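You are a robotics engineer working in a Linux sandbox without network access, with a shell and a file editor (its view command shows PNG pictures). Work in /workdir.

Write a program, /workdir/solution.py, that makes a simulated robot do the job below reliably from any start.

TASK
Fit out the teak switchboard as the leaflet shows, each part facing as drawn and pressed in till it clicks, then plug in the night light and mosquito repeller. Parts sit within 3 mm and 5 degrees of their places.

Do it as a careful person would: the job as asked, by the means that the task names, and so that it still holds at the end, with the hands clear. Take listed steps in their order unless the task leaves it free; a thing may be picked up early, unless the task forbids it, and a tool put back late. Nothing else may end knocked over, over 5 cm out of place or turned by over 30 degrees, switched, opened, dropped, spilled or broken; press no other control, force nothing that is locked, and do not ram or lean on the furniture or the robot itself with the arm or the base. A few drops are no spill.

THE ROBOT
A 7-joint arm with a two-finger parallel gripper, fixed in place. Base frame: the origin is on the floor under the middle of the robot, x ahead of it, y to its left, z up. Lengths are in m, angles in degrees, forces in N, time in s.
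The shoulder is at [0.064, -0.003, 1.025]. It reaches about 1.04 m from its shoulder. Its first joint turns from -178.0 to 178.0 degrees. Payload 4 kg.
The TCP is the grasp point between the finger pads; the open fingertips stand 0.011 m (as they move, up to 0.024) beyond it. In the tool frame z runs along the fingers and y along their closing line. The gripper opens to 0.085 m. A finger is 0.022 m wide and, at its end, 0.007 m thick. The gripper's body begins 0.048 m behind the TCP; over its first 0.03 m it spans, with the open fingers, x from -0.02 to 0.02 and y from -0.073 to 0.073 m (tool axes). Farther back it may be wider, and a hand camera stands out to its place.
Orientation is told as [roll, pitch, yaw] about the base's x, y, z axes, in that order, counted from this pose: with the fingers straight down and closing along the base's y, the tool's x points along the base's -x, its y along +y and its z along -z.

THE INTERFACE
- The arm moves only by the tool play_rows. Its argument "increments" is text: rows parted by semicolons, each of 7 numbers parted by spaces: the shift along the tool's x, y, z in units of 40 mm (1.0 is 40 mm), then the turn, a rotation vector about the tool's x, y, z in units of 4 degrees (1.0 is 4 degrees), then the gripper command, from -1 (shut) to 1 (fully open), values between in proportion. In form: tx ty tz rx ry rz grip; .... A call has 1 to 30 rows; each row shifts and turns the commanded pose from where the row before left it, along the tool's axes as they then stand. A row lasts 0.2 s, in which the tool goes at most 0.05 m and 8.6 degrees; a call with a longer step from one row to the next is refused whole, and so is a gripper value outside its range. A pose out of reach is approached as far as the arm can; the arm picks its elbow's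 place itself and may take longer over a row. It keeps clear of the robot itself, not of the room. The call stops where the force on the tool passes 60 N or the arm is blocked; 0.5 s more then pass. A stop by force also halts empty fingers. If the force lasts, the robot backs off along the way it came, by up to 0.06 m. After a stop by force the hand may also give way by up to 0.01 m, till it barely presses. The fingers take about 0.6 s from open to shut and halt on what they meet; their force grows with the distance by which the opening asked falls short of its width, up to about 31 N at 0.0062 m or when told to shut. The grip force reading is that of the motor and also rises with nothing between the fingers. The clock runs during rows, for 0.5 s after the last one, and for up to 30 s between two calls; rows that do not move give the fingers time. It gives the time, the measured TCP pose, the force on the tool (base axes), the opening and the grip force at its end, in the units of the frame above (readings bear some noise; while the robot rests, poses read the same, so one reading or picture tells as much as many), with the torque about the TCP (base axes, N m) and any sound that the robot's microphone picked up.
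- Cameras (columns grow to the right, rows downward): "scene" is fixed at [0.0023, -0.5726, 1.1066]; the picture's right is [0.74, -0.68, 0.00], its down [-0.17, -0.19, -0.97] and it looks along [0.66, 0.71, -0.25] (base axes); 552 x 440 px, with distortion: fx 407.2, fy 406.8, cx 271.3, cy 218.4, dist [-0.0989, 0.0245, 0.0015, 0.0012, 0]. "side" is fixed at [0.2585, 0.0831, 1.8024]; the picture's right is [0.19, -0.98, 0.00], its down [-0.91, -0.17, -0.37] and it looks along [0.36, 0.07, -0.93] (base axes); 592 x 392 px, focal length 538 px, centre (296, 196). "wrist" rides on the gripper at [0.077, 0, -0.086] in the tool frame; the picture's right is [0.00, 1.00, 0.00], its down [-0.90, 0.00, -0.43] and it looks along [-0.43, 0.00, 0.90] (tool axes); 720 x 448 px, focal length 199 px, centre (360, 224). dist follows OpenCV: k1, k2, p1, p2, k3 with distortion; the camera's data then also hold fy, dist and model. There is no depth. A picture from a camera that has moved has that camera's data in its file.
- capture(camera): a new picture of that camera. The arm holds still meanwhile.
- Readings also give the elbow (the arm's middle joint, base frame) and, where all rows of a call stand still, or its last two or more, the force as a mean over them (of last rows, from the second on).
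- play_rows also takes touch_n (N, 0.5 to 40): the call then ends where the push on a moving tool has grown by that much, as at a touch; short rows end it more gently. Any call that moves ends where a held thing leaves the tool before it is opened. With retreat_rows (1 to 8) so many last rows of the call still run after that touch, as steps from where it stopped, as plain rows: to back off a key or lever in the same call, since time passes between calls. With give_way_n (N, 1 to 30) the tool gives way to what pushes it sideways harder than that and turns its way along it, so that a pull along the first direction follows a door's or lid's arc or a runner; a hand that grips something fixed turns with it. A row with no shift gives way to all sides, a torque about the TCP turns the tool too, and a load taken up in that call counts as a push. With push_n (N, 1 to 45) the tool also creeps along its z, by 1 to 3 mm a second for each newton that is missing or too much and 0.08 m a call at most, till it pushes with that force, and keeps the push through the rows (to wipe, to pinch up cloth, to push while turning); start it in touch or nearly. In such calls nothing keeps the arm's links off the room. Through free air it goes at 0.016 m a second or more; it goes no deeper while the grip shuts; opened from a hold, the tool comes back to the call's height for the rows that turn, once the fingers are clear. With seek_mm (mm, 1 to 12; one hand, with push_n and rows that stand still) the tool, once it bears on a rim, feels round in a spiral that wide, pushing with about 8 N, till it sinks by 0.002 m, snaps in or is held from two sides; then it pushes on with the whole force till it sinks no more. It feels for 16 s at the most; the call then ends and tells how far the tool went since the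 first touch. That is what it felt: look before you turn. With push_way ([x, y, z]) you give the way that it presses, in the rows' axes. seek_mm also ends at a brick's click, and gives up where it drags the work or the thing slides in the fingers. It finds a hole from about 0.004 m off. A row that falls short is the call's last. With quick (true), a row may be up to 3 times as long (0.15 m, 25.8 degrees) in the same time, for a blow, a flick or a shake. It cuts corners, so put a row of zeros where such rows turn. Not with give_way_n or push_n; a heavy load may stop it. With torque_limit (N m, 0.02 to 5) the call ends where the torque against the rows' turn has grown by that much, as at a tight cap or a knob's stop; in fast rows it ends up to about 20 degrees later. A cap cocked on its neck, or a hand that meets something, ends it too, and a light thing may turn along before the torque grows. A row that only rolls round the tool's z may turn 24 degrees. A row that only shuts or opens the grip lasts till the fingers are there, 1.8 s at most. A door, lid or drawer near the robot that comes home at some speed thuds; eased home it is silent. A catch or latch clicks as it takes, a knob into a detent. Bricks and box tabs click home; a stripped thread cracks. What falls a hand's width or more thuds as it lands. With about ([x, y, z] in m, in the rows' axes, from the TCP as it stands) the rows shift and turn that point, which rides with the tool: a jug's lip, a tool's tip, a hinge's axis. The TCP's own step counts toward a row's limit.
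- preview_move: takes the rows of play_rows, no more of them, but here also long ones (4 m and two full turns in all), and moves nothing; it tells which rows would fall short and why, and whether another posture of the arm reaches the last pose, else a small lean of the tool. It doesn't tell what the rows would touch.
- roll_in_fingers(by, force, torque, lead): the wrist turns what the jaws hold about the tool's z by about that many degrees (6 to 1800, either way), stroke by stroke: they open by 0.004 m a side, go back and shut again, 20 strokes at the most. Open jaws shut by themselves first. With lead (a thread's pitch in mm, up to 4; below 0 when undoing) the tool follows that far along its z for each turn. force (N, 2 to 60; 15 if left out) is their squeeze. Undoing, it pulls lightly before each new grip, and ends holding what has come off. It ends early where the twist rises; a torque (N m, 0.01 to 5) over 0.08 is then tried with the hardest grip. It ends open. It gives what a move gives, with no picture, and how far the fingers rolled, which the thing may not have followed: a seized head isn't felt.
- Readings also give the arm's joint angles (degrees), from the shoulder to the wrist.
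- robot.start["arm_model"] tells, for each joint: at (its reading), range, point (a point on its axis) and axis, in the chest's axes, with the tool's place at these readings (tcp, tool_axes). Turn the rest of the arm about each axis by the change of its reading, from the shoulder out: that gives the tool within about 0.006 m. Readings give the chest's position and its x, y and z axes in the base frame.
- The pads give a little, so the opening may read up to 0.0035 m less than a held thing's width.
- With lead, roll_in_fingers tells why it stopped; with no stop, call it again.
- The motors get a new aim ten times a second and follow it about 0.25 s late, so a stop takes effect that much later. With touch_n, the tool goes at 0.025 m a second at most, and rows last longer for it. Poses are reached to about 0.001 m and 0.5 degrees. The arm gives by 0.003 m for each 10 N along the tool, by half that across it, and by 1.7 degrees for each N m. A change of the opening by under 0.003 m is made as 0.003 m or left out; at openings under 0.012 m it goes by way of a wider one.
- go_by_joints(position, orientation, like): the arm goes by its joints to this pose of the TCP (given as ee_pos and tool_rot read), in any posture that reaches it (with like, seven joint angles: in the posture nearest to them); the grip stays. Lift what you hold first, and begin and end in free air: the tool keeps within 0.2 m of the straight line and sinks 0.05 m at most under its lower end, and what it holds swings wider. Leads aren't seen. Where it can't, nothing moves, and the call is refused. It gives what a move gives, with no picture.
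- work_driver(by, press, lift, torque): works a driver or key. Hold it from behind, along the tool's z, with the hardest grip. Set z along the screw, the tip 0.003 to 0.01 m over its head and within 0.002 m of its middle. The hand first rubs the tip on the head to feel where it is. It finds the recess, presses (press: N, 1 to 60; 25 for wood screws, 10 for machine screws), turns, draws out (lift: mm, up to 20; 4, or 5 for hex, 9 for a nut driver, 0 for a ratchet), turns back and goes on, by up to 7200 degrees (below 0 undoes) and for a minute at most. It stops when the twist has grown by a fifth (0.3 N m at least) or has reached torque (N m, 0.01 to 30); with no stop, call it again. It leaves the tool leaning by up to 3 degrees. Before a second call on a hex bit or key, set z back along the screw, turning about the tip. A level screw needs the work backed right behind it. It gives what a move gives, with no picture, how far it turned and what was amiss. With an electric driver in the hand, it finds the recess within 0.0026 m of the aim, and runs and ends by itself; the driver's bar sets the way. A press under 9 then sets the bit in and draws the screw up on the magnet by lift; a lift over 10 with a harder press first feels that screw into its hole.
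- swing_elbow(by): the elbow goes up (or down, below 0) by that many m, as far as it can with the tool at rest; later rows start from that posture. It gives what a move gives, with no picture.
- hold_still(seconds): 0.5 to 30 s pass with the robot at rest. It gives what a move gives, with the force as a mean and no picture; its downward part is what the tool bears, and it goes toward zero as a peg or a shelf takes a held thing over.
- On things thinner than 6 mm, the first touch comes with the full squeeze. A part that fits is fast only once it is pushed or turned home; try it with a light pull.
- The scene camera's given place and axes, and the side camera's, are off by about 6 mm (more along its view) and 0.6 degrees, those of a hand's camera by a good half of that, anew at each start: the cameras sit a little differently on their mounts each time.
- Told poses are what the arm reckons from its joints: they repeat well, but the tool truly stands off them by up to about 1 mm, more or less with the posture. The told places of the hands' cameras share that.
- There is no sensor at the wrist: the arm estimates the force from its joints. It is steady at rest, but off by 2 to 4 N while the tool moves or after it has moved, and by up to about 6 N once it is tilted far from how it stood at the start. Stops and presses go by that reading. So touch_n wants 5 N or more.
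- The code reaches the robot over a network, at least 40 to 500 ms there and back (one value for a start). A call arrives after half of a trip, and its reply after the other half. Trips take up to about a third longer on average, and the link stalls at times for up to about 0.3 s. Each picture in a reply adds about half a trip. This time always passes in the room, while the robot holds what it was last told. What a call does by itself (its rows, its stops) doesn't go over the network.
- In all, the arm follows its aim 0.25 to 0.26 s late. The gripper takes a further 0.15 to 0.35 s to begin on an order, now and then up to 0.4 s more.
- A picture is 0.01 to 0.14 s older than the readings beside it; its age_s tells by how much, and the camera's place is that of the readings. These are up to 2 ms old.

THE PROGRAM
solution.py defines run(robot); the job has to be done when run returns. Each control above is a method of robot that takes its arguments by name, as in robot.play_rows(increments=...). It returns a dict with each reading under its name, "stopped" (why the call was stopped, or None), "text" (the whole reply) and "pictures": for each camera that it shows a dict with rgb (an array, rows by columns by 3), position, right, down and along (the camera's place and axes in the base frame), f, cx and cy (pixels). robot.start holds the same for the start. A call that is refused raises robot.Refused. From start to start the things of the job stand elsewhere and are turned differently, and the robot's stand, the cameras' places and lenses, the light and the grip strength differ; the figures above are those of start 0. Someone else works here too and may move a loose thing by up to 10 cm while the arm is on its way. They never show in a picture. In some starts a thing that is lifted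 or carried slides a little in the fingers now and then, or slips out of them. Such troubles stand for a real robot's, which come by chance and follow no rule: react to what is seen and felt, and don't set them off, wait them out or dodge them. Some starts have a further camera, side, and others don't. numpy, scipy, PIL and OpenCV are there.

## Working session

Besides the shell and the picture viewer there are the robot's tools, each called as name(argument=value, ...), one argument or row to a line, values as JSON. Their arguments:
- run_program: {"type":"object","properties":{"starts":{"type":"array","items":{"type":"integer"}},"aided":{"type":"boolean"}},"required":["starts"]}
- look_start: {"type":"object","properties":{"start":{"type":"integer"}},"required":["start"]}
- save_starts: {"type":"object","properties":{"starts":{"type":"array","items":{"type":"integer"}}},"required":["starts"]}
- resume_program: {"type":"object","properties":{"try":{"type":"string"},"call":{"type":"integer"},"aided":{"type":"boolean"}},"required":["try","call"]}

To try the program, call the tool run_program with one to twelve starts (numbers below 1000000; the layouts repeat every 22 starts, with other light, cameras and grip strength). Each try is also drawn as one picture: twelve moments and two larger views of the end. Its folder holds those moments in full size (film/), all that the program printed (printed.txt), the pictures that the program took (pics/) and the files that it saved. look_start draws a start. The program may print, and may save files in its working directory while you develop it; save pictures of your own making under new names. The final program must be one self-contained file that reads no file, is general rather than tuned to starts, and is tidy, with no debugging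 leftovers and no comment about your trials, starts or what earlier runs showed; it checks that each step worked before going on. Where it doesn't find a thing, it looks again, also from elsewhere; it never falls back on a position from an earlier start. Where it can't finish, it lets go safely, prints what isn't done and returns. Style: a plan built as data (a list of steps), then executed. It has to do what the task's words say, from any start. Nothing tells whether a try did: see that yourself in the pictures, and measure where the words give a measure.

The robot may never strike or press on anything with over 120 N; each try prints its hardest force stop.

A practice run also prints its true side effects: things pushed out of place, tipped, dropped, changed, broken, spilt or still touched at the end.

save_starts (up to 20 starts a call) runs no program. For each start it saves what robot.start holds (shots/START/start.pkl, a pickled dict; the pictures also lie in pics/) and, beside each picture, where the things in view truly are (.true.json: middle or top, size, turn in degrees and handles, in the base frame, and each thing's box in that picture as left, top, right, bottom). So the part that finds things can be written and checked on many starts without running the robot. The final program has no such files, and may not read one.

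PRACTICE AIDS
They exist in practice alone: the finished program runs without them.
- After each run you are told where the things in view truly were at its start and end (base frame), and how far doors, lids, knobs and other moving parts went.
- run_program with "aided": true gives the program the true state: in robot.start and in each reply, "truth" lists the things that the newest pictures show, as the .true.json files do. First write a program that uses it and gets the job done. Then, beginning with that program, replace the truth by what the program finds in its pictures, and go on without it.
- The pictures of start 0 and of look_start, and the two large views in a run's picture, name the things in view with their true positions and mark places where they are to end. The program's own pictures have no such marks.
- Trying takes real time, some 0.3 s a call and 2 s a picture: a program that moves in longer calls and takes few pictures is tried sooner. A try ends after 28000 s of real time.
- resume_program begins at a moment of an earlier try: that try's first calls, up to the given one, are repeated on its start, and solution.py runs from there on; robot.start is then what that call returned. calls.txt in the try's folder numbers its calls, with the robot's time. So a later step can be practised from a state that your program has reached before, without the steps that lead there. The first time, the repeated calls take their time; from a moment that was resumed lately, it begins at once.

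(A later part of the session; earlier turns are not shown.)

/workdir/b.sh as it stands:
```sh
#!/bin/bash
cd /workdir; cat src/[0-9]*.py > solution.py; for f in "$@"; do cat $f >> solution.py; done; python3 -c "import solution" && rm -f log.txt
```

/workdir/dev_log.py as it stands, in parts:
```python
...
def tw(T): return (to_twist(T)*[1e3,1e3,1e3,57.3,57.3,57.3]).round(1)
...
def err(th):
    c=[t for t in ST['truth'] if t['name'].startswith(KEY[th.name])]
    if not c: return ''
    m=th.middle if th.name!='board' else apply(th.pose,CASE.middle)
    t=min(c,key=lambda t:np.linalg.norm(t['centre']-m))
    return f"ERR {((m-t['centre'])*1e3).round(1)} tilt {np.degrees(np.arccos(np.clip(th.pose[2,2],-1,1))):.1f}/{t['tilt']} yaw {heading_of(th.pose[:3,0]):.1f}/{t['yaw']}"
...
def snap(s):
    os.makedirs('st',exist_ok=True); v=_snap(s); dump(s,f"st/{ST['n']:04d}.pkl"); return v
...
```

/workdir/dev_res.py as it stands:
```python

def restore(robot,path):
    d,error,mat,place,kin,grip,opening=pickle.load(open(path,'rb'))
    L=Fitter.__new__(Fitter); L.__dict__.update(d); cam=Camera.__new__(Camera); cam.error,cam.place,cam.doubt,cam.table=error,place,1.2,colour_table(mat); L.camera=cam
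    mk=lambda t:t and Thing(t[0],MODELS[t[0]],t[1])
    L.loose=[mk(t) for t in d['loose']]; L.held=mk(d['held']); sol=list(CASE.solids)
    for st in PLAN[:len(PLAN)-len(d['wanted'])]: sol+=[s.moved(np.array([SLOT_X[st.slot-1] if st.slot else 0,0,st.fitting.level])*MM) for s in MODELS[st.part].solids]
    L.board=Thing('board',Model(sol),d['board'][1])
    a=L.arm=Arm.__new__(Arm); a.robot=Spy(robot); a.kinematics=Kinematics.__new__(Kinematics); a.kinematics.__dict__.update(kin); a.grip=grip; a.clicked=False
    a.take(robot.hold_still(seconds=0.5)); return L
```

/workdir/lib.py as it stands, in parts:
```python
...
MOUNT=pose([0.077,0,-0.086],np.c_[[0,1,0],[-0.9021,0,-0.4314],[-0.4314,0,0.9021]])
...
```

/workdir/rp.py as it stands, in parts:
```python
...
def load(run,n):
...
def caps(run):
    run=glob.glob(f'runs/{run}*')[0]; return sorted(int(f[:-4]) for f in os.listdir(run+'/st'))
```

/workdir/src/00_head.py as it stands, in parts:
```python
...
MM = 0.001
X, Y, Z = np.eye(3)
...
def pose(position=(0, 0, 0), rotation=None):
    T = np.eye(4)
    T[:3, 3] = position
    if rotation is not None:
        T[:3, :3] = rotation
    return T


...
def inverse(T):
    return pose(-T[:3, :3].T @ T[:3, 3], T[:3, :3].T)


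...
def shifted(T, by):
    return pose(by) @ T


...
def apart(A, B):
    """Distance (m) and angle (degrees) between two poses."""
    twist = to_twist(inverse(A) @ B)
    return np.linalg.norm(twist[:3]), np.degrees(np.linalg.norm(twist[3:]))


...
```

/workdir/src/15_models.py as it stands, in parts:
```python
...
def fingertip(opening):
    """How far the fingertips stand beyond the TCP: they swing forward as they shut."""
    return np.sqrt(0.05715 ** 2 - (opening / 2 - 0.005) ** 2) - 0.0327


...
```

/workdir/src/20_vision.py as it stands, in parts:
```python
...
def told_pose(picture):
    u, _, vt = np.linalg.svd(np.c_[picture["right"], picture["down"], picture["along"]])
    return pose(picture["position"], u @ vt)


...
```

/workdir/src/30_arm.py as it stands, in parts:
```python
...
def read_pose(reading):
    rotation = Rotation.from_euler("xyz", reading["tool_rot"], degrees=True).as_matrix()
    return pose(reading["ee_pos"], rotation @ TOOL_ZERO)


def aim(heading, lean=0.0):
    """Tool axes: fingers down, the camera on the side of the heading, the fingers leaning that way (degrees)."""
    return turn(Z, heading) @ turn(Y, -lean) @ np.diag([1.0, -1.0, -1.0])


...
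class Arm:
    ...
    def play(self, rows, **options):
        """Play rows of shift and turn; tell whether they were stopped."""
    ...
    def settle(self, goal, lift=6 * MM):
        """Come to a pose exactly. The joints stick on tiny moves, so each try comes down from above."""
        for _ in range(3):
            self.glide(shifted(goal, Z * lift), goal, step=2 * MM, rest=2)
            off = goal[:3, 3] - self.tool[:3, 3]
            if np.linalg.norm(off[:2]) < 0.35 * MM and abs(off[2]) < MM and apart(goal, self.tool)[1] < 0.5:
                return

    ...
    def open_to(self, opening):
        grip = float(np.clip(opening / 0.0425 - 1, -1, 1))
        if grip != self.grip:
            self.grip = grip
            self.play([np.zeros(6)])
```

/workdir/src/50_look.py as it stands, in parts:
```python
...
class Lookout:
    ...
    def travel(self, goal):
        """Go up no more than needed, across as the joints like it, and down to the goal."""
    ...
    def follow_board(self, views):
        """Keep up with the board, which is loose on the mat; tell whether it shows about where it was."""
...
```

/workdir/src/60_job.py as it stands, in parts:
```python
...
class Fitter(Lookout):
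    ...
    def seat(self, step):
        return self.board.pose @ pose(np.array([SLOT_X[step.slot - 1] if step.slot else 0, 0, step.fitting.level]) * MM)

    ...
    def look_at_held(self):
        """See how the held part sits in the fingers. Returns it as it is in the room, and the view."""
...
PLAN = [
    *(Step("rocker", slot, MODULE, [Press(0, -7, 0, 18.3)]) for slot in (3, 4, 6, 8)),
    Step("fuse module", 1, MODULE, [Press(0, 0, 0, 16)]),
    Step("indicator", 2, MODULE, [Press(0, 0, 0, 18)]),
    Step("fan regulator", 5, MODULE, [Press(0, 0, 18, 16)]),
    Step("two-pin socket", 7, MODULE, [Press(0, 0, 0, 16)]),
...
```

```bash
cd /workdir && grep -v "board True" runs/013_start26/log.txt | cut -c1-170 | head -150; tail -1 runs/013_start26/log.txt
```

```text
  19    49 touch -0.3
  40    83 bearings [-0.9 -1.3  5.3 -0.3  0.1  0.1] [667.8  91.3 791.2]  bench [-0.1 -0.1 -0.   0.   0.  -0. ] 14
  52   144     lead 18.6 share 0.78
  52   144 inspect rocker [ 403. -203.  -37.] moved [0.6 1.2] ERR [0.8 1.5 0.5] tilt 99.6/101 yaw -166.2/-169.0 True
  52   144 plan 18.8 w 45 c 0.3 y [ 0. -1.  0.] 14 > 10 stage [ 340. -120.  -33.] ptilt 90
  58   165 picked 45.1 refit [ 0.   0.   0.  -0.  -0.4 -0.2] short [-0.6  0.  -0.4]
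  60   169     held d [ 0.3  1.3 -0. ] [1.  5.8 0.6] true d [-0.4  2.2  0. ] sh 0.95 ERR [ 0.1  1.1 -0. ] tilt 96.1/92 yaw -142.4/-139.0
  63   176 let go [ 340.8 -118.8  -32.    95.9  -55.4   85.7] False
  73   194     lead 34.2 share 0.83
  73   194 inspect rocker [ 338. -118.  -32.] moved [2.8 6.6] ERR [0.1 1.1 1. ] tilt 89.5/90 yaw 55.3/29.0 True
  73   194 plan 10.0 w 45 c 0.9 y [ 0. -1.  0.] 60 > 30 final [ 0.  0. 10.] ptilt 0
  81   212 picked 44.9 refit [-0.  -0.   0.  -0.1  0.2 -0.2] short [-0.1  0.  -0. ]
  86   223     held d [-2.3  1.2  0.2] [-0.1 -2.9  0.4] true d [0.4 1.8 0. ] sh 0.91 ERR [0.6 2.4 1.1] tilt 3.1/0 yaw -90.3/-90.0
  90   232     held d [-1.3  1.3 -0.5] [-0.  -0.5  0.1] true d [0.3 2.1 0.2] sh 0.85 ERR [0.8 1.1 1.4] tilt 2.5/3 yaw -89.9/-90.0
  94   240     held d [-1.7  1.2  0. ] [ 0.2 -0.7  0.3] true d [ 0.   2.1 -0.4] sh 0.85 ERR [0.8 1.7 0.5] tilt 0.3/1 yaw -90.6/-90.0
  97   246     held d [-1.3  1.2 -0.4] [ 0.3 -0.4  0.3] true d [ 0.3  2.6 -0.5] sh 0.88 ERR [1.4 1.5 0.6] tilt 0.6/1 yaw -89.8/-89.0
 101   255       off [ 0.  0. 10.] 0.0
 101   255       off [-0.  -1.5  7.6] 0.4
 103   258 let go [-76.   -1.5   7.6  -0.3   0.    0.3] False
 109   270   heard snap
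 110   271 touch 0.2
 111   271       off [0.  0.1 1.6] 0.4
 111   271 FITTED rocker ERR [0.9 1.6 0.1] tilt 0.0/0 yaw -89.9/-90.0 real 199 cpu 61 pics 30
 118   286     lead 24.5 share 0.81
 118   286 inspect rocker [ 275. -183.  -33.] moved [1.1 2.1] ERR [1.  1.2 0.6] tilt 88.9/90 yaw -23.0/-44.0 True
 118   286 plan 18.8 w 45 c 0.3 y [ 0. -1.  0.] 11 > 10 stage [ 320. -120.  -33.] ptilt 90
 124   304 picked 45.1 refit [ 0.1 -0.   0.1 -0.  -0.3  0. ] short [ 0.1  0.  -0.2]
 126   307     held d [-0.9  1.3 -0.1] [1.  5.5 0.4] true d [-1.9  2.3  0.7] sh 0.93 ERR [0.5 1.5 0.6] tilt 95.7/91 yaw -142.6/-132.0
 129   314 let go [ 321.9 -120.3  -32.    95.2  -55.6   86. ] True
 138   331     lead 33.5 share 0.78
 138   331 inspect rocker [ 320. -119.  -32.] moved [2.5 5.9] ERR [0.2 0.8 1.2] tilt 89.6/90 yaw 26.3/29.0 True
 138   331 plan 9.9 w 45 c 0.5 y [ 0. -1.  0.] 50 > 40 final [0. 0. 6.] ptilt 0
 146   348 picked 45.1 refit [ 0.   0.   0.  -0.1  0.1  0.2] short [0.6 0.  0.5]
 151   359     held d [-2.1  1.2 -0.2] [-0.3 -1.6  0.5] true d [ 0.2  2.3 -0.5] sh 0.87 ERR [1.1 2.  1.2] tilt 1.7/0 yaw -90.2/-90.0
 155   368     held d [-2.5  1.3  0.1] [-0.3 -2.3  0.7] true d [-0.3  1.9 -0.5] sh 0.88 ERR [0.6 2.  0.9] tilt 0.4/2 yaw -90.4/-90.0
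 157   371     held d [-2.5  1.3  0.2] [-0.5 -2.4  0.5] true d [-0.4  2.3 -0.8] sh 0.87 ERR [0.9 2.3 0.6] tilt 0.5/2 yaw -89.6/-90.0
 161   379     held d [-2.4  1.3  0. ] [-0.2 -2.5  0.5] true d [-0.3  2.3 -0.6] sh 0.85 ERR [1.  2.1 0.8] tilt 0.5/2 yaw -90.3/-90.0
 163   385       off [0. 0. 6.] 0.0
 163   385       off [-0.6 -1.6 10.8] 0.5
 165   388 let go [-50.6  -1.6  10.8  -0.3   0.5   0.1] False
 172   405   heard snap
 172   405   STOP play_rows stopped in row 16: the force on the tool passed its limit at 60 N (the readings are from after the stop); the commanded pose is now the measur
 173   406 touch 0.0
 174   406       off [ 0.3 -0.1  2.3] 1.1
 174   406 FITTED rocker ERR [0.9 1.4 0.1] tilt 0.0/0 yaw -89.9/-90.0 real 278 cpu 72 pics 44
 183   428     lead 28.9 share 0.79
 183   428 inspect rocker [-246. -128.  -32.] moved [0.6 2.3] ERR [0.8 1.5 0.8] tilt 89.4/90 yaw -85.1/-118.0 True
 183   428 plan 19.3 w 45 c 0.3 y [0. 1. 0.] 11 > 10 stage [-220. -140.  -33.] ptilt 90
 190   452 picked 45.1 refit [-0.   0.  -0.  -0.   0.2 -0.1] short [-0.2  0.   0.2]
 192   456     held d [-1.9  1.2  0.1] [0.1 0.1 0.6] true d [-1.4  0.1  0.3] sh 0.97 ERR [0.6 1.1 0.1] tilt 90.0/91 yaw 98.4/-150.0
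 195   463 let go [-220.5 -138.1  -32.4   68.5  -70.    68.7] True
 207   484     lead 32.5 share 0.82
 207   484 inspect rocker [-220. -138.  -32.] moved [0.2 1.5] ERR [0.5 1.9 0.8] tilt 89.3/90 yaw -15.2/0.0 True
 207   484 plan 9.9 w 45 c 0.9 y [ 0. -1.  0.] 59 > 30 final [-0.  0. 10.] ptilt 0
 209   494   swing [ 59.  34.   0. 122. -75. -50.  27.] [ 60.  34.   2. 123. -74. -49.  26.]
 215   505 picked 44.9 refit [-0.1  0.1  0.1  0.1 -0.1  0.1] short [-0.3  0.   0.4]
 217   507 REFUSED go_by_joints it found no way there; nothing moved
 220   513     held d [-1.4  1.2  0.4] [-0.3 -1.2  0.3] true d [ 0.5  1.8 -0.4] sh 0.9 ERR [0.6 2.  0.3] tilt 1.0/1 yaw -90.2/-90.0
 224   522     held d [-1.5  1.2  0.5] [-0.1 -0.8  0.6] true d [ 0.4  2.8 -0.5] sh 0.81 ERR [1.6 2.1 0.1] tilt 0.4/2 yaw -90.6/-90.0
 228   530     held d [-1.5  1.2  0.6] [-0.  -0.8  0.6] true d [0.4 2.3 0.4] sh 0.82 ERR [1.  1.8 0.8] tilt 0.2/2 yaw -89.8/-89.0
 232   537     held d [-1.6  1.2  0.6] [-0.1 -0.8  0.6] true d [0.1 1.9 0.1] sh 0.84 ERR [0.7 1.7 0.3] tilt 0.2/2 yaw -90.3/-90.0
 235   545       off [0. 0. 9.] 0.0
 235   545       off [-0.4 -0.  19.8] 0.5
 237   546     held d [-1.5  1.2  0.6] [ 0.  -0.9  0.6] true d [ 0.7  2.3 -0.3] sh 0.85 ERR [1.1 2.4 0.3] tilt 0.1/2 yaw -89.8/-89.0
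 240   551     held d [-1.5  1.2  0.6] [ 0.  -0.7  0.7] true d [0.5 2.7 0.4] sh 0.8 ERR [1.4 1.9 0.8] tilt 0.3/2 yaw -90.4/-90.0
 242   555     held d [-1.6  1.2  0.7] [ 0.1 -0.6  0.7] true d [ 0.4  2.5 -0.2] sh 0.83 ERR [1.3 2.2 0.2] tilt 0.4/1 yaw -89.8/-89.0
 245   560     held d [-1.5  1.2  0.6] [ 0.1 -0.5  0.7] true d [ 1.1  2.3 -0.1] sh 0.78 ERR [1.1 2.6 0.6] tilt 0.6/1 yaw -90.4/-90.0
 249   572       off [0. 0. 9.] 0.0
 249   572       off [-0.6 -1.7  6.9] 0.3
 251   576 let go [25.4 -1.7  6.9 -0.3  0.2  0.1] False
 253   593   swing [  6.  45.  -0.  57.  -0.  79. -96.] [  6.  45.   1.  57.  -1.  79. -95.]
 259   606 touch 4.6
 259   606 TROUBLE the rocker is not home
 266   623     lead 84.3 share 0.9
 266   623 inspect rocker [26.  1.  5.] moved [3.2 1.3] ERR [ 0.6  1.4 -0.2] tilt 1.6/2 yaw -90.0/-90.0 True
 266   623       off [-0.4  0.6  4.7] 1.6
 270   636   heard snap
 271   637 touch 2.3
 271   637 TROUBLE the rocker is not home
 278   649     lead 89.2 share 0.97
 278   649 inspect rocker [26.  1.  0.] moved [4.1 2.3] ERR [1.3 1.4 0.6] tilt 0.8/0 yaw -89.9/-90.0 True
 278   649       off [-0.4  0.3  0.5] 0.8
 285   669 touch 0.2
 286   669       off [-0.4 -0.3  1.3] 1.4
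 286   669 FITTED rocker ERR [1.2 1.8 0.1] tilt 0.0/0 yaw -89.9/-90.0 real 436 cpu 91 pics 68
 297   690     lead 23.3 share 0.83
 297   690 inspect rocker [-346.  -17.  -32.] moved [1.1 3.8] ERR [0.5 0.6 1.1] tilt 88.7/90 yaw 81.5/78.0 True
 297   690 plan 14.4 w 45 c 0.8 y [-0.  1.  0.] 39 > 50 stage [ 320. -120.  -24.] ptilt 0
 303   713 picked 44.9 refit [ 0.2 -0.   0.  -0.1 -0.2  0.2] short [-0.1  0.   0.1]
 308   724     held d [-0.3  1.1  0.5] [ 0.7 -0.8  0.7] true d [-1.1  1.8 -0.1] sh 0.97 ERR [0.4 1.  0.2] tilt 1.2/1 yaw -150.0/-150.0
 311   731 let go [ 321.6 -120.1  -24.4   -1.1   -0.3  -60.2] True
 320   750     lead 83.6 share 0.89
 320   750 inspect rocker [ 319. -119.  -24.] moved [2.5 1.4] ERR [0.3 0.5 0.4] tilt 0.6/0 yaw -150.5/-151.0 True
 320   750 plan 0.5 w 45 c 0.3 y [ 0. -1.  0.] 1 > 0 final [0. 0. 0.] ptilt 0
 328   773 picked 45.1 refit [-0.1 -0.1  0.  -0.   0.4  0. ] short [0.4 0.  0. ]
 332   778     held d [0.4 1.2 0.3] [-0.1  1.2  0.1] true d [1.4 2.2 0.6] sh 0.79 ERR [1.  1.  0.3] tilt 1.1/1 yaw -90.0/-90.0
 336   787     held d [0.2 1.  0. ] [ 0.3 -0.4  0.4] true d [1.8 2.4 0.4] sh 0.81 ERR [1.4 1.6 0.4] tilt 1.7/1 yaw -90.3/-90.0
 338   790     held d [0.1 1.  0. ] [ 0.3 -0.6  0.3] true d [2.  2.7 0.2] sh 0.83 ERR [1.6 1.9 0.2] tilt 0.6/1 yaw -89.7/-90.0
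 340   793     held d [0.2 1.  0. ] [ 0.2 -0.5  0.3] true d [2.1 1.8 0.4] sh 0.82 ERR [0.7 1.9 0.3] tilt 0.1/1 yaw -89.7/-90.0
 344   805       off [0. 0. 0.] 0.0
 344   805       off [ 0.1 -1.1  5. ] 0.3
 345   807   heard snap
 347   811 let go [78.2 -1.6 -0.2 -0.3 -0.   0. ] True
 347   811       off [ 0.2 -1.6 -0.2] 0.3
 348   811       off [0.1 0.2 1.8] 0.6
 348   811 FITTED rocker ERR [1.2 1.4 0.1] tilt 0.0/0 yaw -89.9/-90.0 real 519 cpu 104 pics 82
 361   846     lead inf share 0.88
 361   846 inspect fuse module [-286.  -48.  -33.] moved [0.8 1.7] ERR [1.  0.9 0.6] tilt 83.8/85 yaw 164.6/-13.0 True
 361   846 plan 11.0 w 45 c 0.8 y [-0.  1. -0.] 44 > 40 final [ 0.  0. 10.] ptilt 0
 369   863 picked 44.9 refit [ 0.  -0.1  0.  -0.   0.3  0.3] short [-0.2 -0.  -0. ]
 373   873     held d [-1.6  1.2  1.6] [0.6 0.9 0.5] true d [1.4 1.7 0.3] sh 0.91 ERR [0.5 3.2 0.9] tilt 1.1/1 yaw 89.3/-90.0
 373   873 TROUBLE the fuse module has shifted too far in the fingers
 377   886     held d [-1.4  1.2  1.3] [0.7 1.6 0.6] true d [1.2 0.7 0.7] sh 0.94 ERR [1.8 1.7 1.3] tilt 0.7/0 yaw 29.7/-150.0
 380   893 let go [ 321.7 -121.6  -23.4   -0.8    0.2  119.5] True
 396   935     lead inf share 0.89
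 396   935 inspect fuse module [ 323. -120.  -26.] moved [  0.6 179.6] ERR [0.6 0.9 0.4] tilt 0.6/0 yaw -149.9/-150.0 True
 396   935 plan 0.5 w 45 c 0.3 y [ 0. -1.  0.] 1 > 0 final [0. 0. 0.] ptilt 0
 402   949 picked 45.1 refit [-0.1 -0.   0.  -0.1  0.3 -0.1] short [-0.6  0.   0.6]
 406   955     held d [0.  1.3 1. ] [-0.2 -0.3  0.1] true d [2.6 2.6 0.8] sh 0.83 ERR [ 1.3  2.5 -0.2] tilt 0.2/1 yaw -90.0/-90.0
 410   962     held d [-0.1  1.3  1.3] [-0.2  0.1  0.1] true d [2.  1.9 0.2] sh 0.87 ERR [ 0.7  2.1 -1.1] tilt 0.4/1 yaw -90.0/-90.0
 412   965     held d [-0.2  1.3  1.3] [-0.2 -0.1 -0. ] true d [2.1 2.4 1.1] sh 0.87 ERR [ 1.2  2.3 -0.2] tilt 0.2/1 yaw -89.9/-90.0
 414   968     held d [-0.1  1.3  1.2] [-0.5 -0.1 -0.1] true d [1.8 2.  0.8] sh 0.85 ERR [ 0.7  1.9 -0.4] tilt 0.1/1 yaw -89.9/-90.0
 416   974       off [0. 0. 0.] 0.0
 416   974       off [-0.5 -1.8 11.3] 0.1
 417   978   heard snap
 419   981 let go [-128.2   -1.6   -1.1   -0.3    0.3    0.1] True
 419   981       off [-0.2 -1.6 -1.1] 0.4
 420   981       off [ 0.2 -0.   1.6] 1.2
 420   981 FITTED fuse module ERR [0.1 1.5 0.2] tilt 0.0/0 yaw -90.0/-90.0 real 623 cpu 117 pics 97
 430   999     lead inf share 0.84
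 430   999 inspect indicator [-40. 129. -33.] moved [1.5 1.6] ERR [0.6 1.9 0.6] tilt 84.1/85 yaw -136.3/48.0 True
 430   999 plan 14.1 w 45 c 0.4 y [-0.  1. -0.] 34 > 50 stage [ 320. -120.  -24.] ptilt 0
 436  1020 picked 44.9 refit [ 0.1 -0.   0.2 -0.1 -0.1  0.1] short [-0.3 -0.   0.4]
 441  1030     held d [-2.6  1.2  0.8] [0.3 2.  0.3] true d [ 0.2  0.7 -1.8] sh 0.88 ERR [3.1 2.3 0.4] tilt 2.0/1 yaw 29.4/-150.0
 444  1037 let go [ 317.6 -119.   -23.7   -1.9    1.4  119.4] True
 460  1078     lead inf share 0.76
 460  1078 inspect indicator [ 319. -119.  -25.] moved [1.5 3.5] ERR [1.3 1.8 0.3] tilt 1.5/0 yaw 30.2/-150.0 True
 460  1078 plan 0.9 w 45 c 0.3 y [ 0. -1.  0.] 2 > 0 final [ 0. -0.  0.] ptilt 0
 466  1096 picked 45.1 refit [-0.1 -0.  -0.  -0.   0.4  0. ] short [0.7 0.  0.9]
 470  1103     held d [-3.1  1.2  1.2] [ 0.6 -0.7  0.2] true d [-1.   2.1  0.6] sh 0.94 ERR [ 0.9  2.1 -0.6] tilt 0.8/1 yaw -90.1/90.0
 473  1108     held d [-3.   1.1  1.4] [0.8 0.3 0.3] true d [-1.1  2.4  0.6] sh 0.97 ERR [ 1.3  1.9 -0.8] tilt 1.3/0 yaw -90.3/90.0
 476  1114     held d [-3.   1.2  1.3] [ 0.6 -0.1  0.4] true d [-1.1  2.2  0.5] sh 0.94 ERR [ 1.   1.9 -0.9] tilt 0.5/2 yaw -89.8/91.0
 478  1117     held d [-3.   1.   1.4] [1.1 0.2 0.6] true d [-0.9  1.9  0.7] sh 0.96 ERR [ 0.8  2.1 -0.7] tilt 0.6/1 yaw -90.0/91.0
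 480  1122       off [ 0.  0. 12.] 0.0
 480  1122       off [ 0.3 -1.1 11.6] 0.2
 482  1126 let go [-101.7   -1.1   11.6   -0.1   -0.2    0. ] False
 487  1136 touch 4.7
 487  1136 TROUBLE the indicator is not home
 495  1153     lead inf share 0.83
 495  1153 inspect indicator [-103.    1.    4.] moved [7.2 4.3] ERR [ 0.9  2.4 -0.1] tilt 4.2/3 yaw -90.2/90.0 True
 743  1672 END real 1054 cpu 193 pics 186
```

```bash
cd /workdir
sed -n 95,112p runs/013_start26/calls.txt | cut -c1-250; grep "board True" runs/013_start26/log.txt | awk '{printf "%s:%s%s%s%s  ",$1,$5,$6" ",$7" ",$8}' | fold -w 200; echo; cat > t29.py <<'E'
from rp import *
for run,ns in (('013_start26',(261,263,266,270,278,500,520,540,560,600,640,700,740)),('013_start33',(125,140,180,195,210,250))):
    c=caps(run)
    for n in ns:
        n=min(x for x in c if x>=n); d=pickle.load(open(f'runs/{run}/st/{n:04d}.pkl','rb'))[0]
        print(run,n,d['loose'][0][0],tw(inverse(d['board'][1])@d['loose'][0][1]))
E
python3 t29.py
```

```text
95 243.0 s play_rows
96 245.6 s play_rows
97 245.8 s capture
98 248.3 s play_rows
99 250.5 s play_rows
100 252.7 s play_rows
101 255.4 s play_rows
102 256.4 s play_rows
103 258.3 s play_rows
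104 259.1 s play_rows
105 261.4 s play_rows
106 262.6 s play_rows
107 264.0 s play_rows
108 266.1 s play_rows
109 270.1 s play_rows
110 271.1 s play_rows
111 271.2 s capture
112 273.1 s play_rows
86:[0.30.2 0.1]   90:[0.30.1 0. ]  94:[0.40.1 0. ]  97:[0.30.1 0. ]  111:[-0.20.3 0.1]   151:[0.20.1 0.1]   155:[0.20.1 0.1]   157:[0.20.1 0.1]   161:[0.30.2 0.1]   174:[0.0.2 0.1]   220:[0.40.1 0.1] 
  224:[0.40.2 0.1]   228:[0.40.2 0.1]   232:[0.40.3 0.1]   237:[0.30.2 0. ]  240:[0.40.4 0. ]  242:[0.30.3 0. ]  245:[0.40.3 0. ]  286:[-0.40.4 0.1]   332:[0.30.3 0.1]   336:[0.30.3 0.1]   338:[0.30.3
 0.1]   340:[0.20.3 0.1]   348:[-0.0.3 0.1]   373:[-0.10.5 0.2]   406:[-0.0.5 0. ]  410:[-0.0.5 0. ]  412:[-0.10.5 0. ]  414:[-0.0.5 0.1]   420:[-0.0.5 0. ]  470:[-0.0.4 0. ]  473:[0.10.5 0. ]  476:[0
.10.5 0. ]  478:[0.10.5 0. ]  538:[0.0.8 0. ]  603:[0.1.2 0. ]  665:[0. 1.2 -0.1]  727:[-0.11.2 -0.1]   
013_start26 262 rocker [25.4  -1.7   6.87 -0.26  0.16  0.09]
013_start26 264 rocker [25.4  -1.7   6.87 -0.26  0.16  0.09]
013_start26 266 rocker [25.4  -1.7   6.87 -0.26  0.16  0.09]
013_start26 274 rocker [25.63  0.56  4.66 -1.57 -0.12 -0.  ]
013_start26 278 rocker [25.63  0.56  4.66 -1.57 -0.12 -0.  ]
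013_start26 505 indicator [-103.      0.75    4.74   -2.49    3.41   -0.1 ]
013_start26 520 indicator [-102.72    0.85    4.47   -2.24   -0.16    0.17]
013_start26 540 indicator [-102.68    0.57    4.47   -2.24   -0.16    0.17]
013_start26 560 indicator [-102.52    0.49    4.71   -2.76   -0.71    0.19]
013_start26 601 indicator [-102.65    0.52    4.76   -3.72   -0.88   -0.03]
013_start26 647 indicator [-101.62    0.29    5.08    5.13   -3.49 -179.87]
013_start26 709 indicator [-102.56    0.42    4.47    1.85   -4.7  -179.72]Traceback (most recent call last):
  File "/workdir/t29.py", line 5, in <module>
    n=min(x for x in c if x>=n); d=pickle.load(open(f'runs/{run}/st/{n:04d}.pkl','rb'))[0]
ValueError: min() iterable argument is empty
```

```bash
cd /workdir && cat > dev_x.py <<'E'

def run(robot):
    L=restore(robot,'/workdir/runs/013_start26/st/0245.pkl'); L.held=None; L.arm.grip=0.3; st=PLAN[2]; arm=L.arm
    def rep(tag,ref):
        r=arm.reading; print(tag,tw(inverse(ref)@arm.tool@pose(rotation=arm.ref.T)),'F',np.array(r['contact_force'])@ref[:3,:3],'T',(np.array(r['wrist_torque'])@ref[:3,:3]).round(2).tolist(),round(r['opening']*1e3,1),r.get('heard'))
    def press(spot,op,n,step=4):
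        tool=min([spot@pose(Z*fingertip(op),aim(h)) for h in (0,180)],key=lambda T:apart(T,arm.tool)[1]); ref=spot@pose(Z*fingertip(op)); arm.ref=ref[:3,:3].T@tool[:3,:3]
        L.travel(shifted(tool,Z*0.028)); arm.open_to(op); arm.settle(shifted(tool,Z*0.012)); rep('above',ref)
        arm.play([np.r_[0,0,4*MM,0,0,0]]*2+[np.zeros(6)]*2); rep('near',ref)
        for i in range(n):
            arm.play([np.r_[0,0,step*MM,0,0,0]]+[np.zeros(6)]*3); rep(i,ref)
            if arm.reading.get('heard'): break
        arm.play([np.r_[0,0,-8*MM,0,0,0]]*7+[np.zeros(6)]*2); rep('up',ref)
    press(L.board.pose@pose([0.026,-0.034,0]),0,5,5)
    press(L.seat(st)@pose([0,0,0.016]),0.039,8)
    L.snap(); print([ (t['centre'],t['tilt'],t['yaw']) for t in ST['truth'] if t['name'].startswith('rocker') and t['centre'][2]>0.78])
E
./b.sh dev_log.py dev_res.py dev_x.py
```

```text
(no output)
```

resume_program(
  try="013_start26",
  call=251,
  aided=true,
)

```text
start 26: the program ran to its end; ended at 630 s after 23 calls; force stops 1, the hardest at 60 N; side effects: none; picture: runs/014_start26/film.png
truly, at the start (base frame, m): rocker module middle [0.539, 0.336, 0.758], turned -118.0 degrees; rocker module middle [0.65, 0.437, 0.758], turned 78.0 degrees; rocker module middle [0.484, -0.185, 0.758], turned -44.0 degrees; rocker module middle [0.464, -0.313, 0.754], turned -169.0 degrees; fuse module middle [0.619, 0.376, 0.758], turned -13.0 degrees; indicator module middle [0.795, 0.13, 0.758], turned 48.0 degrees; fan regulator module middle [0.53, 0.399, 0.77], turned 73.0 degrees; two-pin module middle [0.457, -0.04, 0.752], turned -180.0 degrees; three-pin module middle [0.645, -0.131, 0.765], turned -5.0 degrees; cover frame middle [0.537, 0.09, 0.761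], turned -90.0 degrees; porcelain fuse carrier middle [0.769, 0.234, 0.758], turned -159.0 degrees; regulator cap middle [0.584, -0.328, 0.756], turned -50.0 degrees; night light middle [0.709, -0.155, 0.782], turned -90.0 degrees; mosquito repeller middle [0.659, -0.227, 0.767], turned 156.0 degrees; teak switch case middle [0.667, 0.09, 0.769], turned -90.0 degrees; switchboard work board middle [0.647, 0.09, 0.749], turned -90.0 degrees
truly, at the end (base frame, m): rocker module middle [0.668, 0.064, 0.791], turned -90.0 degrees; rocker module middle [0.65, 0.437, 0.758], turned 78.0 degrees; rocker module middle [0.668, 0.14, 0.791], turned -90.0 degrees; rocker module middle [0.668, 0.166, 0.791], turned -90.0 degrees; fuse module middle [0.62, 0.376, 0.758], turned -13.0 degrees; indicator module middle [0.796, 0.13, 0.758], turned 48.0 degrees; fan regulator module middle [0.53, 0.399, 0.77], turned 73.0 degrees; two-pin module middle [0.456, -0.04, 0.752], turned -180.0 degrees; three-pin module middle [0.645, -0.131, 0.765], turned -5.0 degrees; cover frame middle [0.537, 0.09, 0.761], turned -90.0 degrees; porcelain fuse carrier middle [0.769, 0.234, 0.758], turned -159.0 degrees; regulator cap middle [0.584, -0.328, 0.756], turned -50.0 degrees; night light middle [0.709, -0.155, 0.782], turned -90.0 degrees; mosquito repeller middle [0.659, -0.227, 0.767], turned 155.0 degrees; teak switch case middle [0.668, 0.09, 0.769], turned -90.0 degrees; switchboard work board middle [0.647, 0.09, 0.749], turned -90.0 degrees
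above [ 0.1 -0.2 12.  -0.1 -0.3  0.2] F [-0.5 -0.4  1.6] T [-0.19, -0.22, 0.13] 0.0 None
near [ 0.1 -0.2  4.3 -0.2 -0.2 -0.2] F [-2.3 -1.4  0. ] T [-0.01, -0.21, 0.15] 0.0 None
0 [ 0.2 -0.4  0.  -0.2 -0.2 -0.2] F [-1.6 -0.2  1.7] T [-0.02, -0.2, 0.17] 0.0 None
1 [ 0.2 -0.4 -0.1 -0.1 -0.1 -0.2] F [-1.  -3.4 10.4] T [-0.1, -0.17, 0.18] 0.0 None
2 [ 0.2 -0.4 -0.1 -0.  -0.1 -0.2] F [-0.6 -6.6 18.3] T [-0.17, -0.17, 0.18] 0.0 None
3 [ 0.2 -0.4 -0.1 -0.  -0.1 -0.2] F [-0.3 -9.7 26.3] T [-0.25, -0.19, 0.18] 0.0 None
4 [ 0.2 -0.4 -0.1  0.1 -0.  -0.2] F [  0.2 -12.9  34.3] T [-0.31, -0.19, 0.17] 0.0 None
up [-0.  -0.1 35.2 -0.2 -0.2 -0.2] F [-0.9 -0.7  0.4] T [0.15, -0.33, -0.09] 0.0 None
above [-0.1 -0.3 12.3 -0.1  0.  -0.1] F [ 0.3 -0.6  1.1] T [0.09, -0.17, -0.1] 38.7 None
near [-0.1  0.1  6.5 -0.1 -0.1 -0.1] F [-0.2 -1.1  5.4] T [-0.03, -0.28, -0.03] 39.2 None
0 [ 0.7 -0.2  5.2 -0.1  0.  -0.1] F [ 0.2 -3.2  9.4] T [-0.08, -0.22, -0.07] 39.6 None
1 [ 0.7 -0.4  4.2  0.   0.  -0.1] F [ 0.4 -4.3 13.7] T [-0.16, -0.21, -0.07] 40.0 None
2 [ 0.7  1.   0.2  0.2 -0.1 -0.1] F [ 1.2 -2.9 13.3] T [-0.07, 0.04, -0.07] 37.2 snap
up [-0.2 -0.2 48.  -0.  -0.1 -0.1] F [-0.2  0.5  1.1] T [-0.08, -0.03, -0.07] 40.0 None
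[([0.668, 0.064, 0.791], 1, -90.0), ([0.668, 0.14, 0.791], 0, -90.0), ([0.668, 0.166, 0.791], 0, -90.0)]
```

```bash
cd /workdir
cat > dev_x.py <<'E'

def run(robot):
    L=restore(robot,'/workdir/runs/013_start26/st/0097.pkl'); L.arm.grip=-1; st=PLAN[0]; arm=L.arm; ref=L.seat(st)
    def rep(tag,look=False):
        r=arm.reading; print(tag,tw(inverse(ref)@arm.tool@H),'F',np.array(r['contact_force'])@ref[:3,:3],'T',(np.array(r['wrist_torque'])@ref[:3,:3]).round(2).tolist(),round(r['opening']*1e3,1),r.get('heard'))
        if look:
            p,v=L.look_at_held(); L.follow_board([v]); print('    seen',tw(inverse(ref)@p.pose),'board',tw(inverse(ref)@L.seat(st)),err(p))
    H=L.held.pose; rep('start',True); H=L.held.pose; rep('start')
    down=np.r_[-Z@arm.tool[:3,:3]*3*MM,0,0,0]
    for i in range(12):
        arm.play([down]+[np.zeros(6)]*3); rep(i,i in(3,6))
        if arm.reading.get('heard'): break
    rep('end',True)
    arm.open_to(0.054); rep('opened')
E
./b.sh dev_log.py dev_res.py dev_x.py
```

```text
(no output)
```

resume_program(
  try="013_start26",
  call=97,
  aided=true,
)

```text
start 26: the program ran to its end; ended at 270 s after 18 calls; force stops 0; side effects: none; picture: runs/015_start26/film.png
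truly, at the start (base frame, m): rocker module middle [0.539, 0.336, 0.758], turned -118.0 degrees; rocker module middle [0.65, 0.437, 0.758], turned 78.0 degrees; rocker module middle [0.484, -0.185, 0.758], turned -44.0 degrees; rocker module middle [0.464, -0.313, 0.754], turned -169.0 degrees; fuse module middle [0.619, 0.376, 0.758], turned -13.0 degrees; indicator module middle [0.795, 0.13, 0.758], turned 48.0 degrees; fan regulator module middle [0.53, 0.399, 0.77], turned 73.0 degrees; two-pin module middle [0.457, -0.04, 0.752], turned -180.0 degrees; three-pin module middle [0.645, -0.131, 0.765], turned -5.0 degrees; cover frame middle [0.537, 0.09, 0.761], turned -90.0 degrees; porcelain fuse carrier middle [0.769, 0.234, 0.758], turned -159.0 degrees; regulator cap middle [0.584, -0.328, 0.756], turned -50.0 degrees; night light middle [0.709, -0.155, 0.782], turned -90.0 degrees; mosquito repeller middle [0.659, -0.227, 0.767], turned 156.0 degrees; teak switch case middle [0.667, 0.09, 0.769], turned -90.0 degrees; switchboard work board middle [0.647, 0.09, 0.749], turned -90.0 degrees
truly, at the end (base frame, m): rocker module middle [0.539, 0.336, 0.758], turned -118.0 degrees; rocker module middle [0.65, 0.437, 0.758], turned 78.0 degrees; rocker module middle [0.484, -0.185, 0.758], turned -44.0 degrees; rocker module middle [0.667, 0.166, 0.797], turned -89.0 degrees; fuse module middle [0.619, 0.376, 0.758], turned -14.0 degrees; indicator module middle [0.795, 0.13, 0.758], turned 48.0 degrees; fan regulator module middle [0.53, 0.399, 0.77], turned 73.0 degrees; two-pin module middle [0.457, -0.04, 0.752], turned -180.0 degrees; three-pin module middle [0.645, -0.131, 0.765], turned -5.0 degrees; cover frame middle [0.537, 0.09, 0.761],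 turned -90.0 degrees; porcelain fuse carrier middle [0.769, 0.234, 0.758], turned -159.0 degrees; regulator cap middle [0.584, -0.328, 0.756], turned -50.0 degrees; night light middle [0.709, -0.155, 0.782], turned -90.0 degrees; mosquito repeller middle [0.659, -0.227, 0.767], turned 155.0 degrees; teak switch case middle [0.667, 0.09, 0.769], turned -90.0 degrees; switchboard work board middle [0.647, 0.09, 0.749], turned -90.0 degrees
start [-0.2 -0.3 25.6 -0.1 -0.3  0.4] F [ 0.6 -0.8  1. ] T [0.22, -0.02, -0.12] 44.9 None
    seen [-0.2  1.8 25.6  0.1 -0.6  0.2] board [-0.1 -0.   0.   0.   0.   0. ] ERR [0.5 1.2 0.7] tilt 0.6/1 yaw -89.7/-89.0
start [ 0.4 -0.2 25.8 -0.  -0.6  0.3] F [ 0.6 -0.8  1. ] T [0.22, -0.02, -0.12] 44.9 None
0 [ 0.6  0.1 22.6 -0.  -0.6  0.3] F [ 1.1 -0.9  1.1] T [0.13, -0.02, -0.08] 44.9 None
1 [ 0.9 -0.4 19.7 -0.  -0.6  0.3] F [1.4 0.1 0.4] T [0.09, 0.03, -0.02] 44.9 None
2 [ 0.3 -1.4 15.8 -0.2 -0.6  0.3] F [ 0.5 -2.6  0.5] T [-0.02, -0.05, 0.0] 44.9 None
3 [ 0.  -1.4 15.1 -0.  -0.2  0.2] F [ 1.5 -4.2  4.5] T [-0.02, 0.03, 0.1] 44.9 None
    seen [-1.5  0.4 15.2  0.   1.4 -0.5] board [0.1 0.  0.  0.  0.  0. ] ERR [1.2 2.6 0.3] tilt 1.4/1 yaw -90.5/-90.0
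4 [ 0.1 -1.4 14.5  0.1 -0.1  0.1] F [ 1.9 -4.9  7.1] T [-0.02, 0.04, 0.09] 44.9 None
5 [-0.1 -1.4 12.9  0.1  0.   0.2] F [ 2.2 -5.8  9.3] T [-0.1, 0.1, 0.1] 44.9 None
6 [ 0.1 -1.5  6.8 -0.1 -0.2  0.1] F [ 1.  -3.6  4.2] T [-0.21, 0.04, 0.24] 44.9 None
    seen [  4.2   1.2   3.8  -0.2 -25.4   0.5] board [-0.1  0.1  0.   0.   0.  -0. ] ERR [ 2.  -3.2 -2.1] tilt 25.4/1 yaw -89.4/-90.0
7 [ 0.1 -1.5  6.5  0.1 -0.1  0.1] F [ 1.8 -5.5  8.4] T [-0.18, 0.08, 0.22] 44.9 None
8 [ 0.1 -1.5  6.5  0.1  0.   0.2] F [ 2.3 -7.3 13. ] T [-0.22, 0.08, 0.2] 44.9 None
9 [ 0.1 -1.3  6.5  0.2  0.   0.2] F [ 2.8 -8.9 17.3] T [-0.28, 0.08, 0.19] 44.9 None
10 [ 0.1 -1.3  6.5  0.2  0.   0.2] F [  3.2 -10.6  21.9] T [-0.35, 0.01, 0.19] 44.9 None
11 [ 0.1 -1.2  6.4  0.2  0.1  0.2] F [  3.8 -12.2  26.3] T [-0.45, 0.0, 0.19] 44.9 None
end [ 0.1 -1.2  6.4  0.2  0.1  0.2] F [  3.8 -12.2  26.3] T [-0.45, 0.0, 0.19] 44.9 None
    seen [  2.4   0.6   2.7   0.1 -25.4  -0. ] board [-0.   0.5  0.   0.   0.  -0. ] ERR [ 1.4 -1.3 -3.1] tilt 25.4/1 yaw -90.0/-90.0
opened [ 0.1 -1.4  6.6  0.1  0.1  0.2] F [1.3 0.8 0.8] T [-0.1, 0.02, 0.1] 53.9 None
```

```bash
cd /workdir && cat > t29.py <<'E'
from lib import *
for run in ('009_start26','009_start22'):
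    S=dv.load(run); st=pickle.load(open(f'shots/{int(run[-2:])%22}/start.pkl','rb'))
    for n,(p,r) in S.items():
        if 'dist' in p or 'ee_pos' not in r: continue
        T=read_pose(r); P=inverse(T)@told_pose(p); print(n,r['ee_pos'],r['tool_rot'],(P[:3,3]*1e3).round(2),tw(inverse(MOUNT)@P)[3:])
print('starts')
for s in range(22):
    st=pickle.load(open(f'shots/{s}/start.pkl','rb')); P=inverse(read_pose(st))@told_pose(st['pictures']['wrist']); print(s,(P[:3,3]*1e3).round(2),tw(inverse(MOUNT)@P)[3:])
print(pickle.load(open('runs/013_start26/st/0097.pkl','rb'))[3][:3,3]*1e3)
E
python3 t29.py
```

```text
starts
0 [ 76.05  -0.58 -86.33] [ 0.1  -0.02 -0.07]
1 [ 77.85  -0.08 -86.36] [ 0.03 -0.02 -0.01]
2 [ 76.1    0.32 -86.2 ] [0.   0.01 0.02]
3 [ 76.8  -0.8 -84.4] [0.12 0.01 0.01]
4 [ 77.7   0.5 -86.1] [0.05 0.01 0.04]
5 [ 77.1   -1.3  -86.07] [ 0.11 -0.05  0.01]
6 [ 77.6  -0.3 -86.2] [ 0.07  0.05 -0.07]
7 [ 77.4  -0.3 -86.1] [ 0.06 -0.05  0.08]
8 [ 75.45  -0.12 -86.43] [0.24 0.01 0.06]
9 [ 77.7  -0.4 -86.3] [ 0.03 -0.01  0.  ]
10 [ 75.8   -0.12 -86.1 ] [ 0.12 -0.07 -0.  ]
11 [ 76.6   -0.95 -86.2 ] [ 0.05 -0.07  0.01]
12 [ 78.15   0.3  -86.34] [0.04 0.11 0.01]
13 [ 76.5  -0.8 -86.4] [0.05 0.08 0.02]
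14 [ 77.3   1.  -86.5] [ 0.12 -0.08  0.11]
15 [ 76.3   0.9 -86.2] [0.09 0.06 0.04]
16 [ 77.4  -0.3 -86.2] [0.13 0.05 0.04]
17 [ 77.5   0.6 -86.2] [-0.07  0.09 -0.  ]
18 [ 77.1    0.87 -86.5 ] [-0.08  0.06  0.12]
19 [ 76.85   0.8  -86.23] [0.08 0.01 0.03]
20 [ 77.9    0.46 -86.3 ] [0.1  0.01 0.05]
21 [ 75.7   -0.02 -86.16] [0.13 0.04 0.03]
[ 76.4   1.2 -86. ]
```

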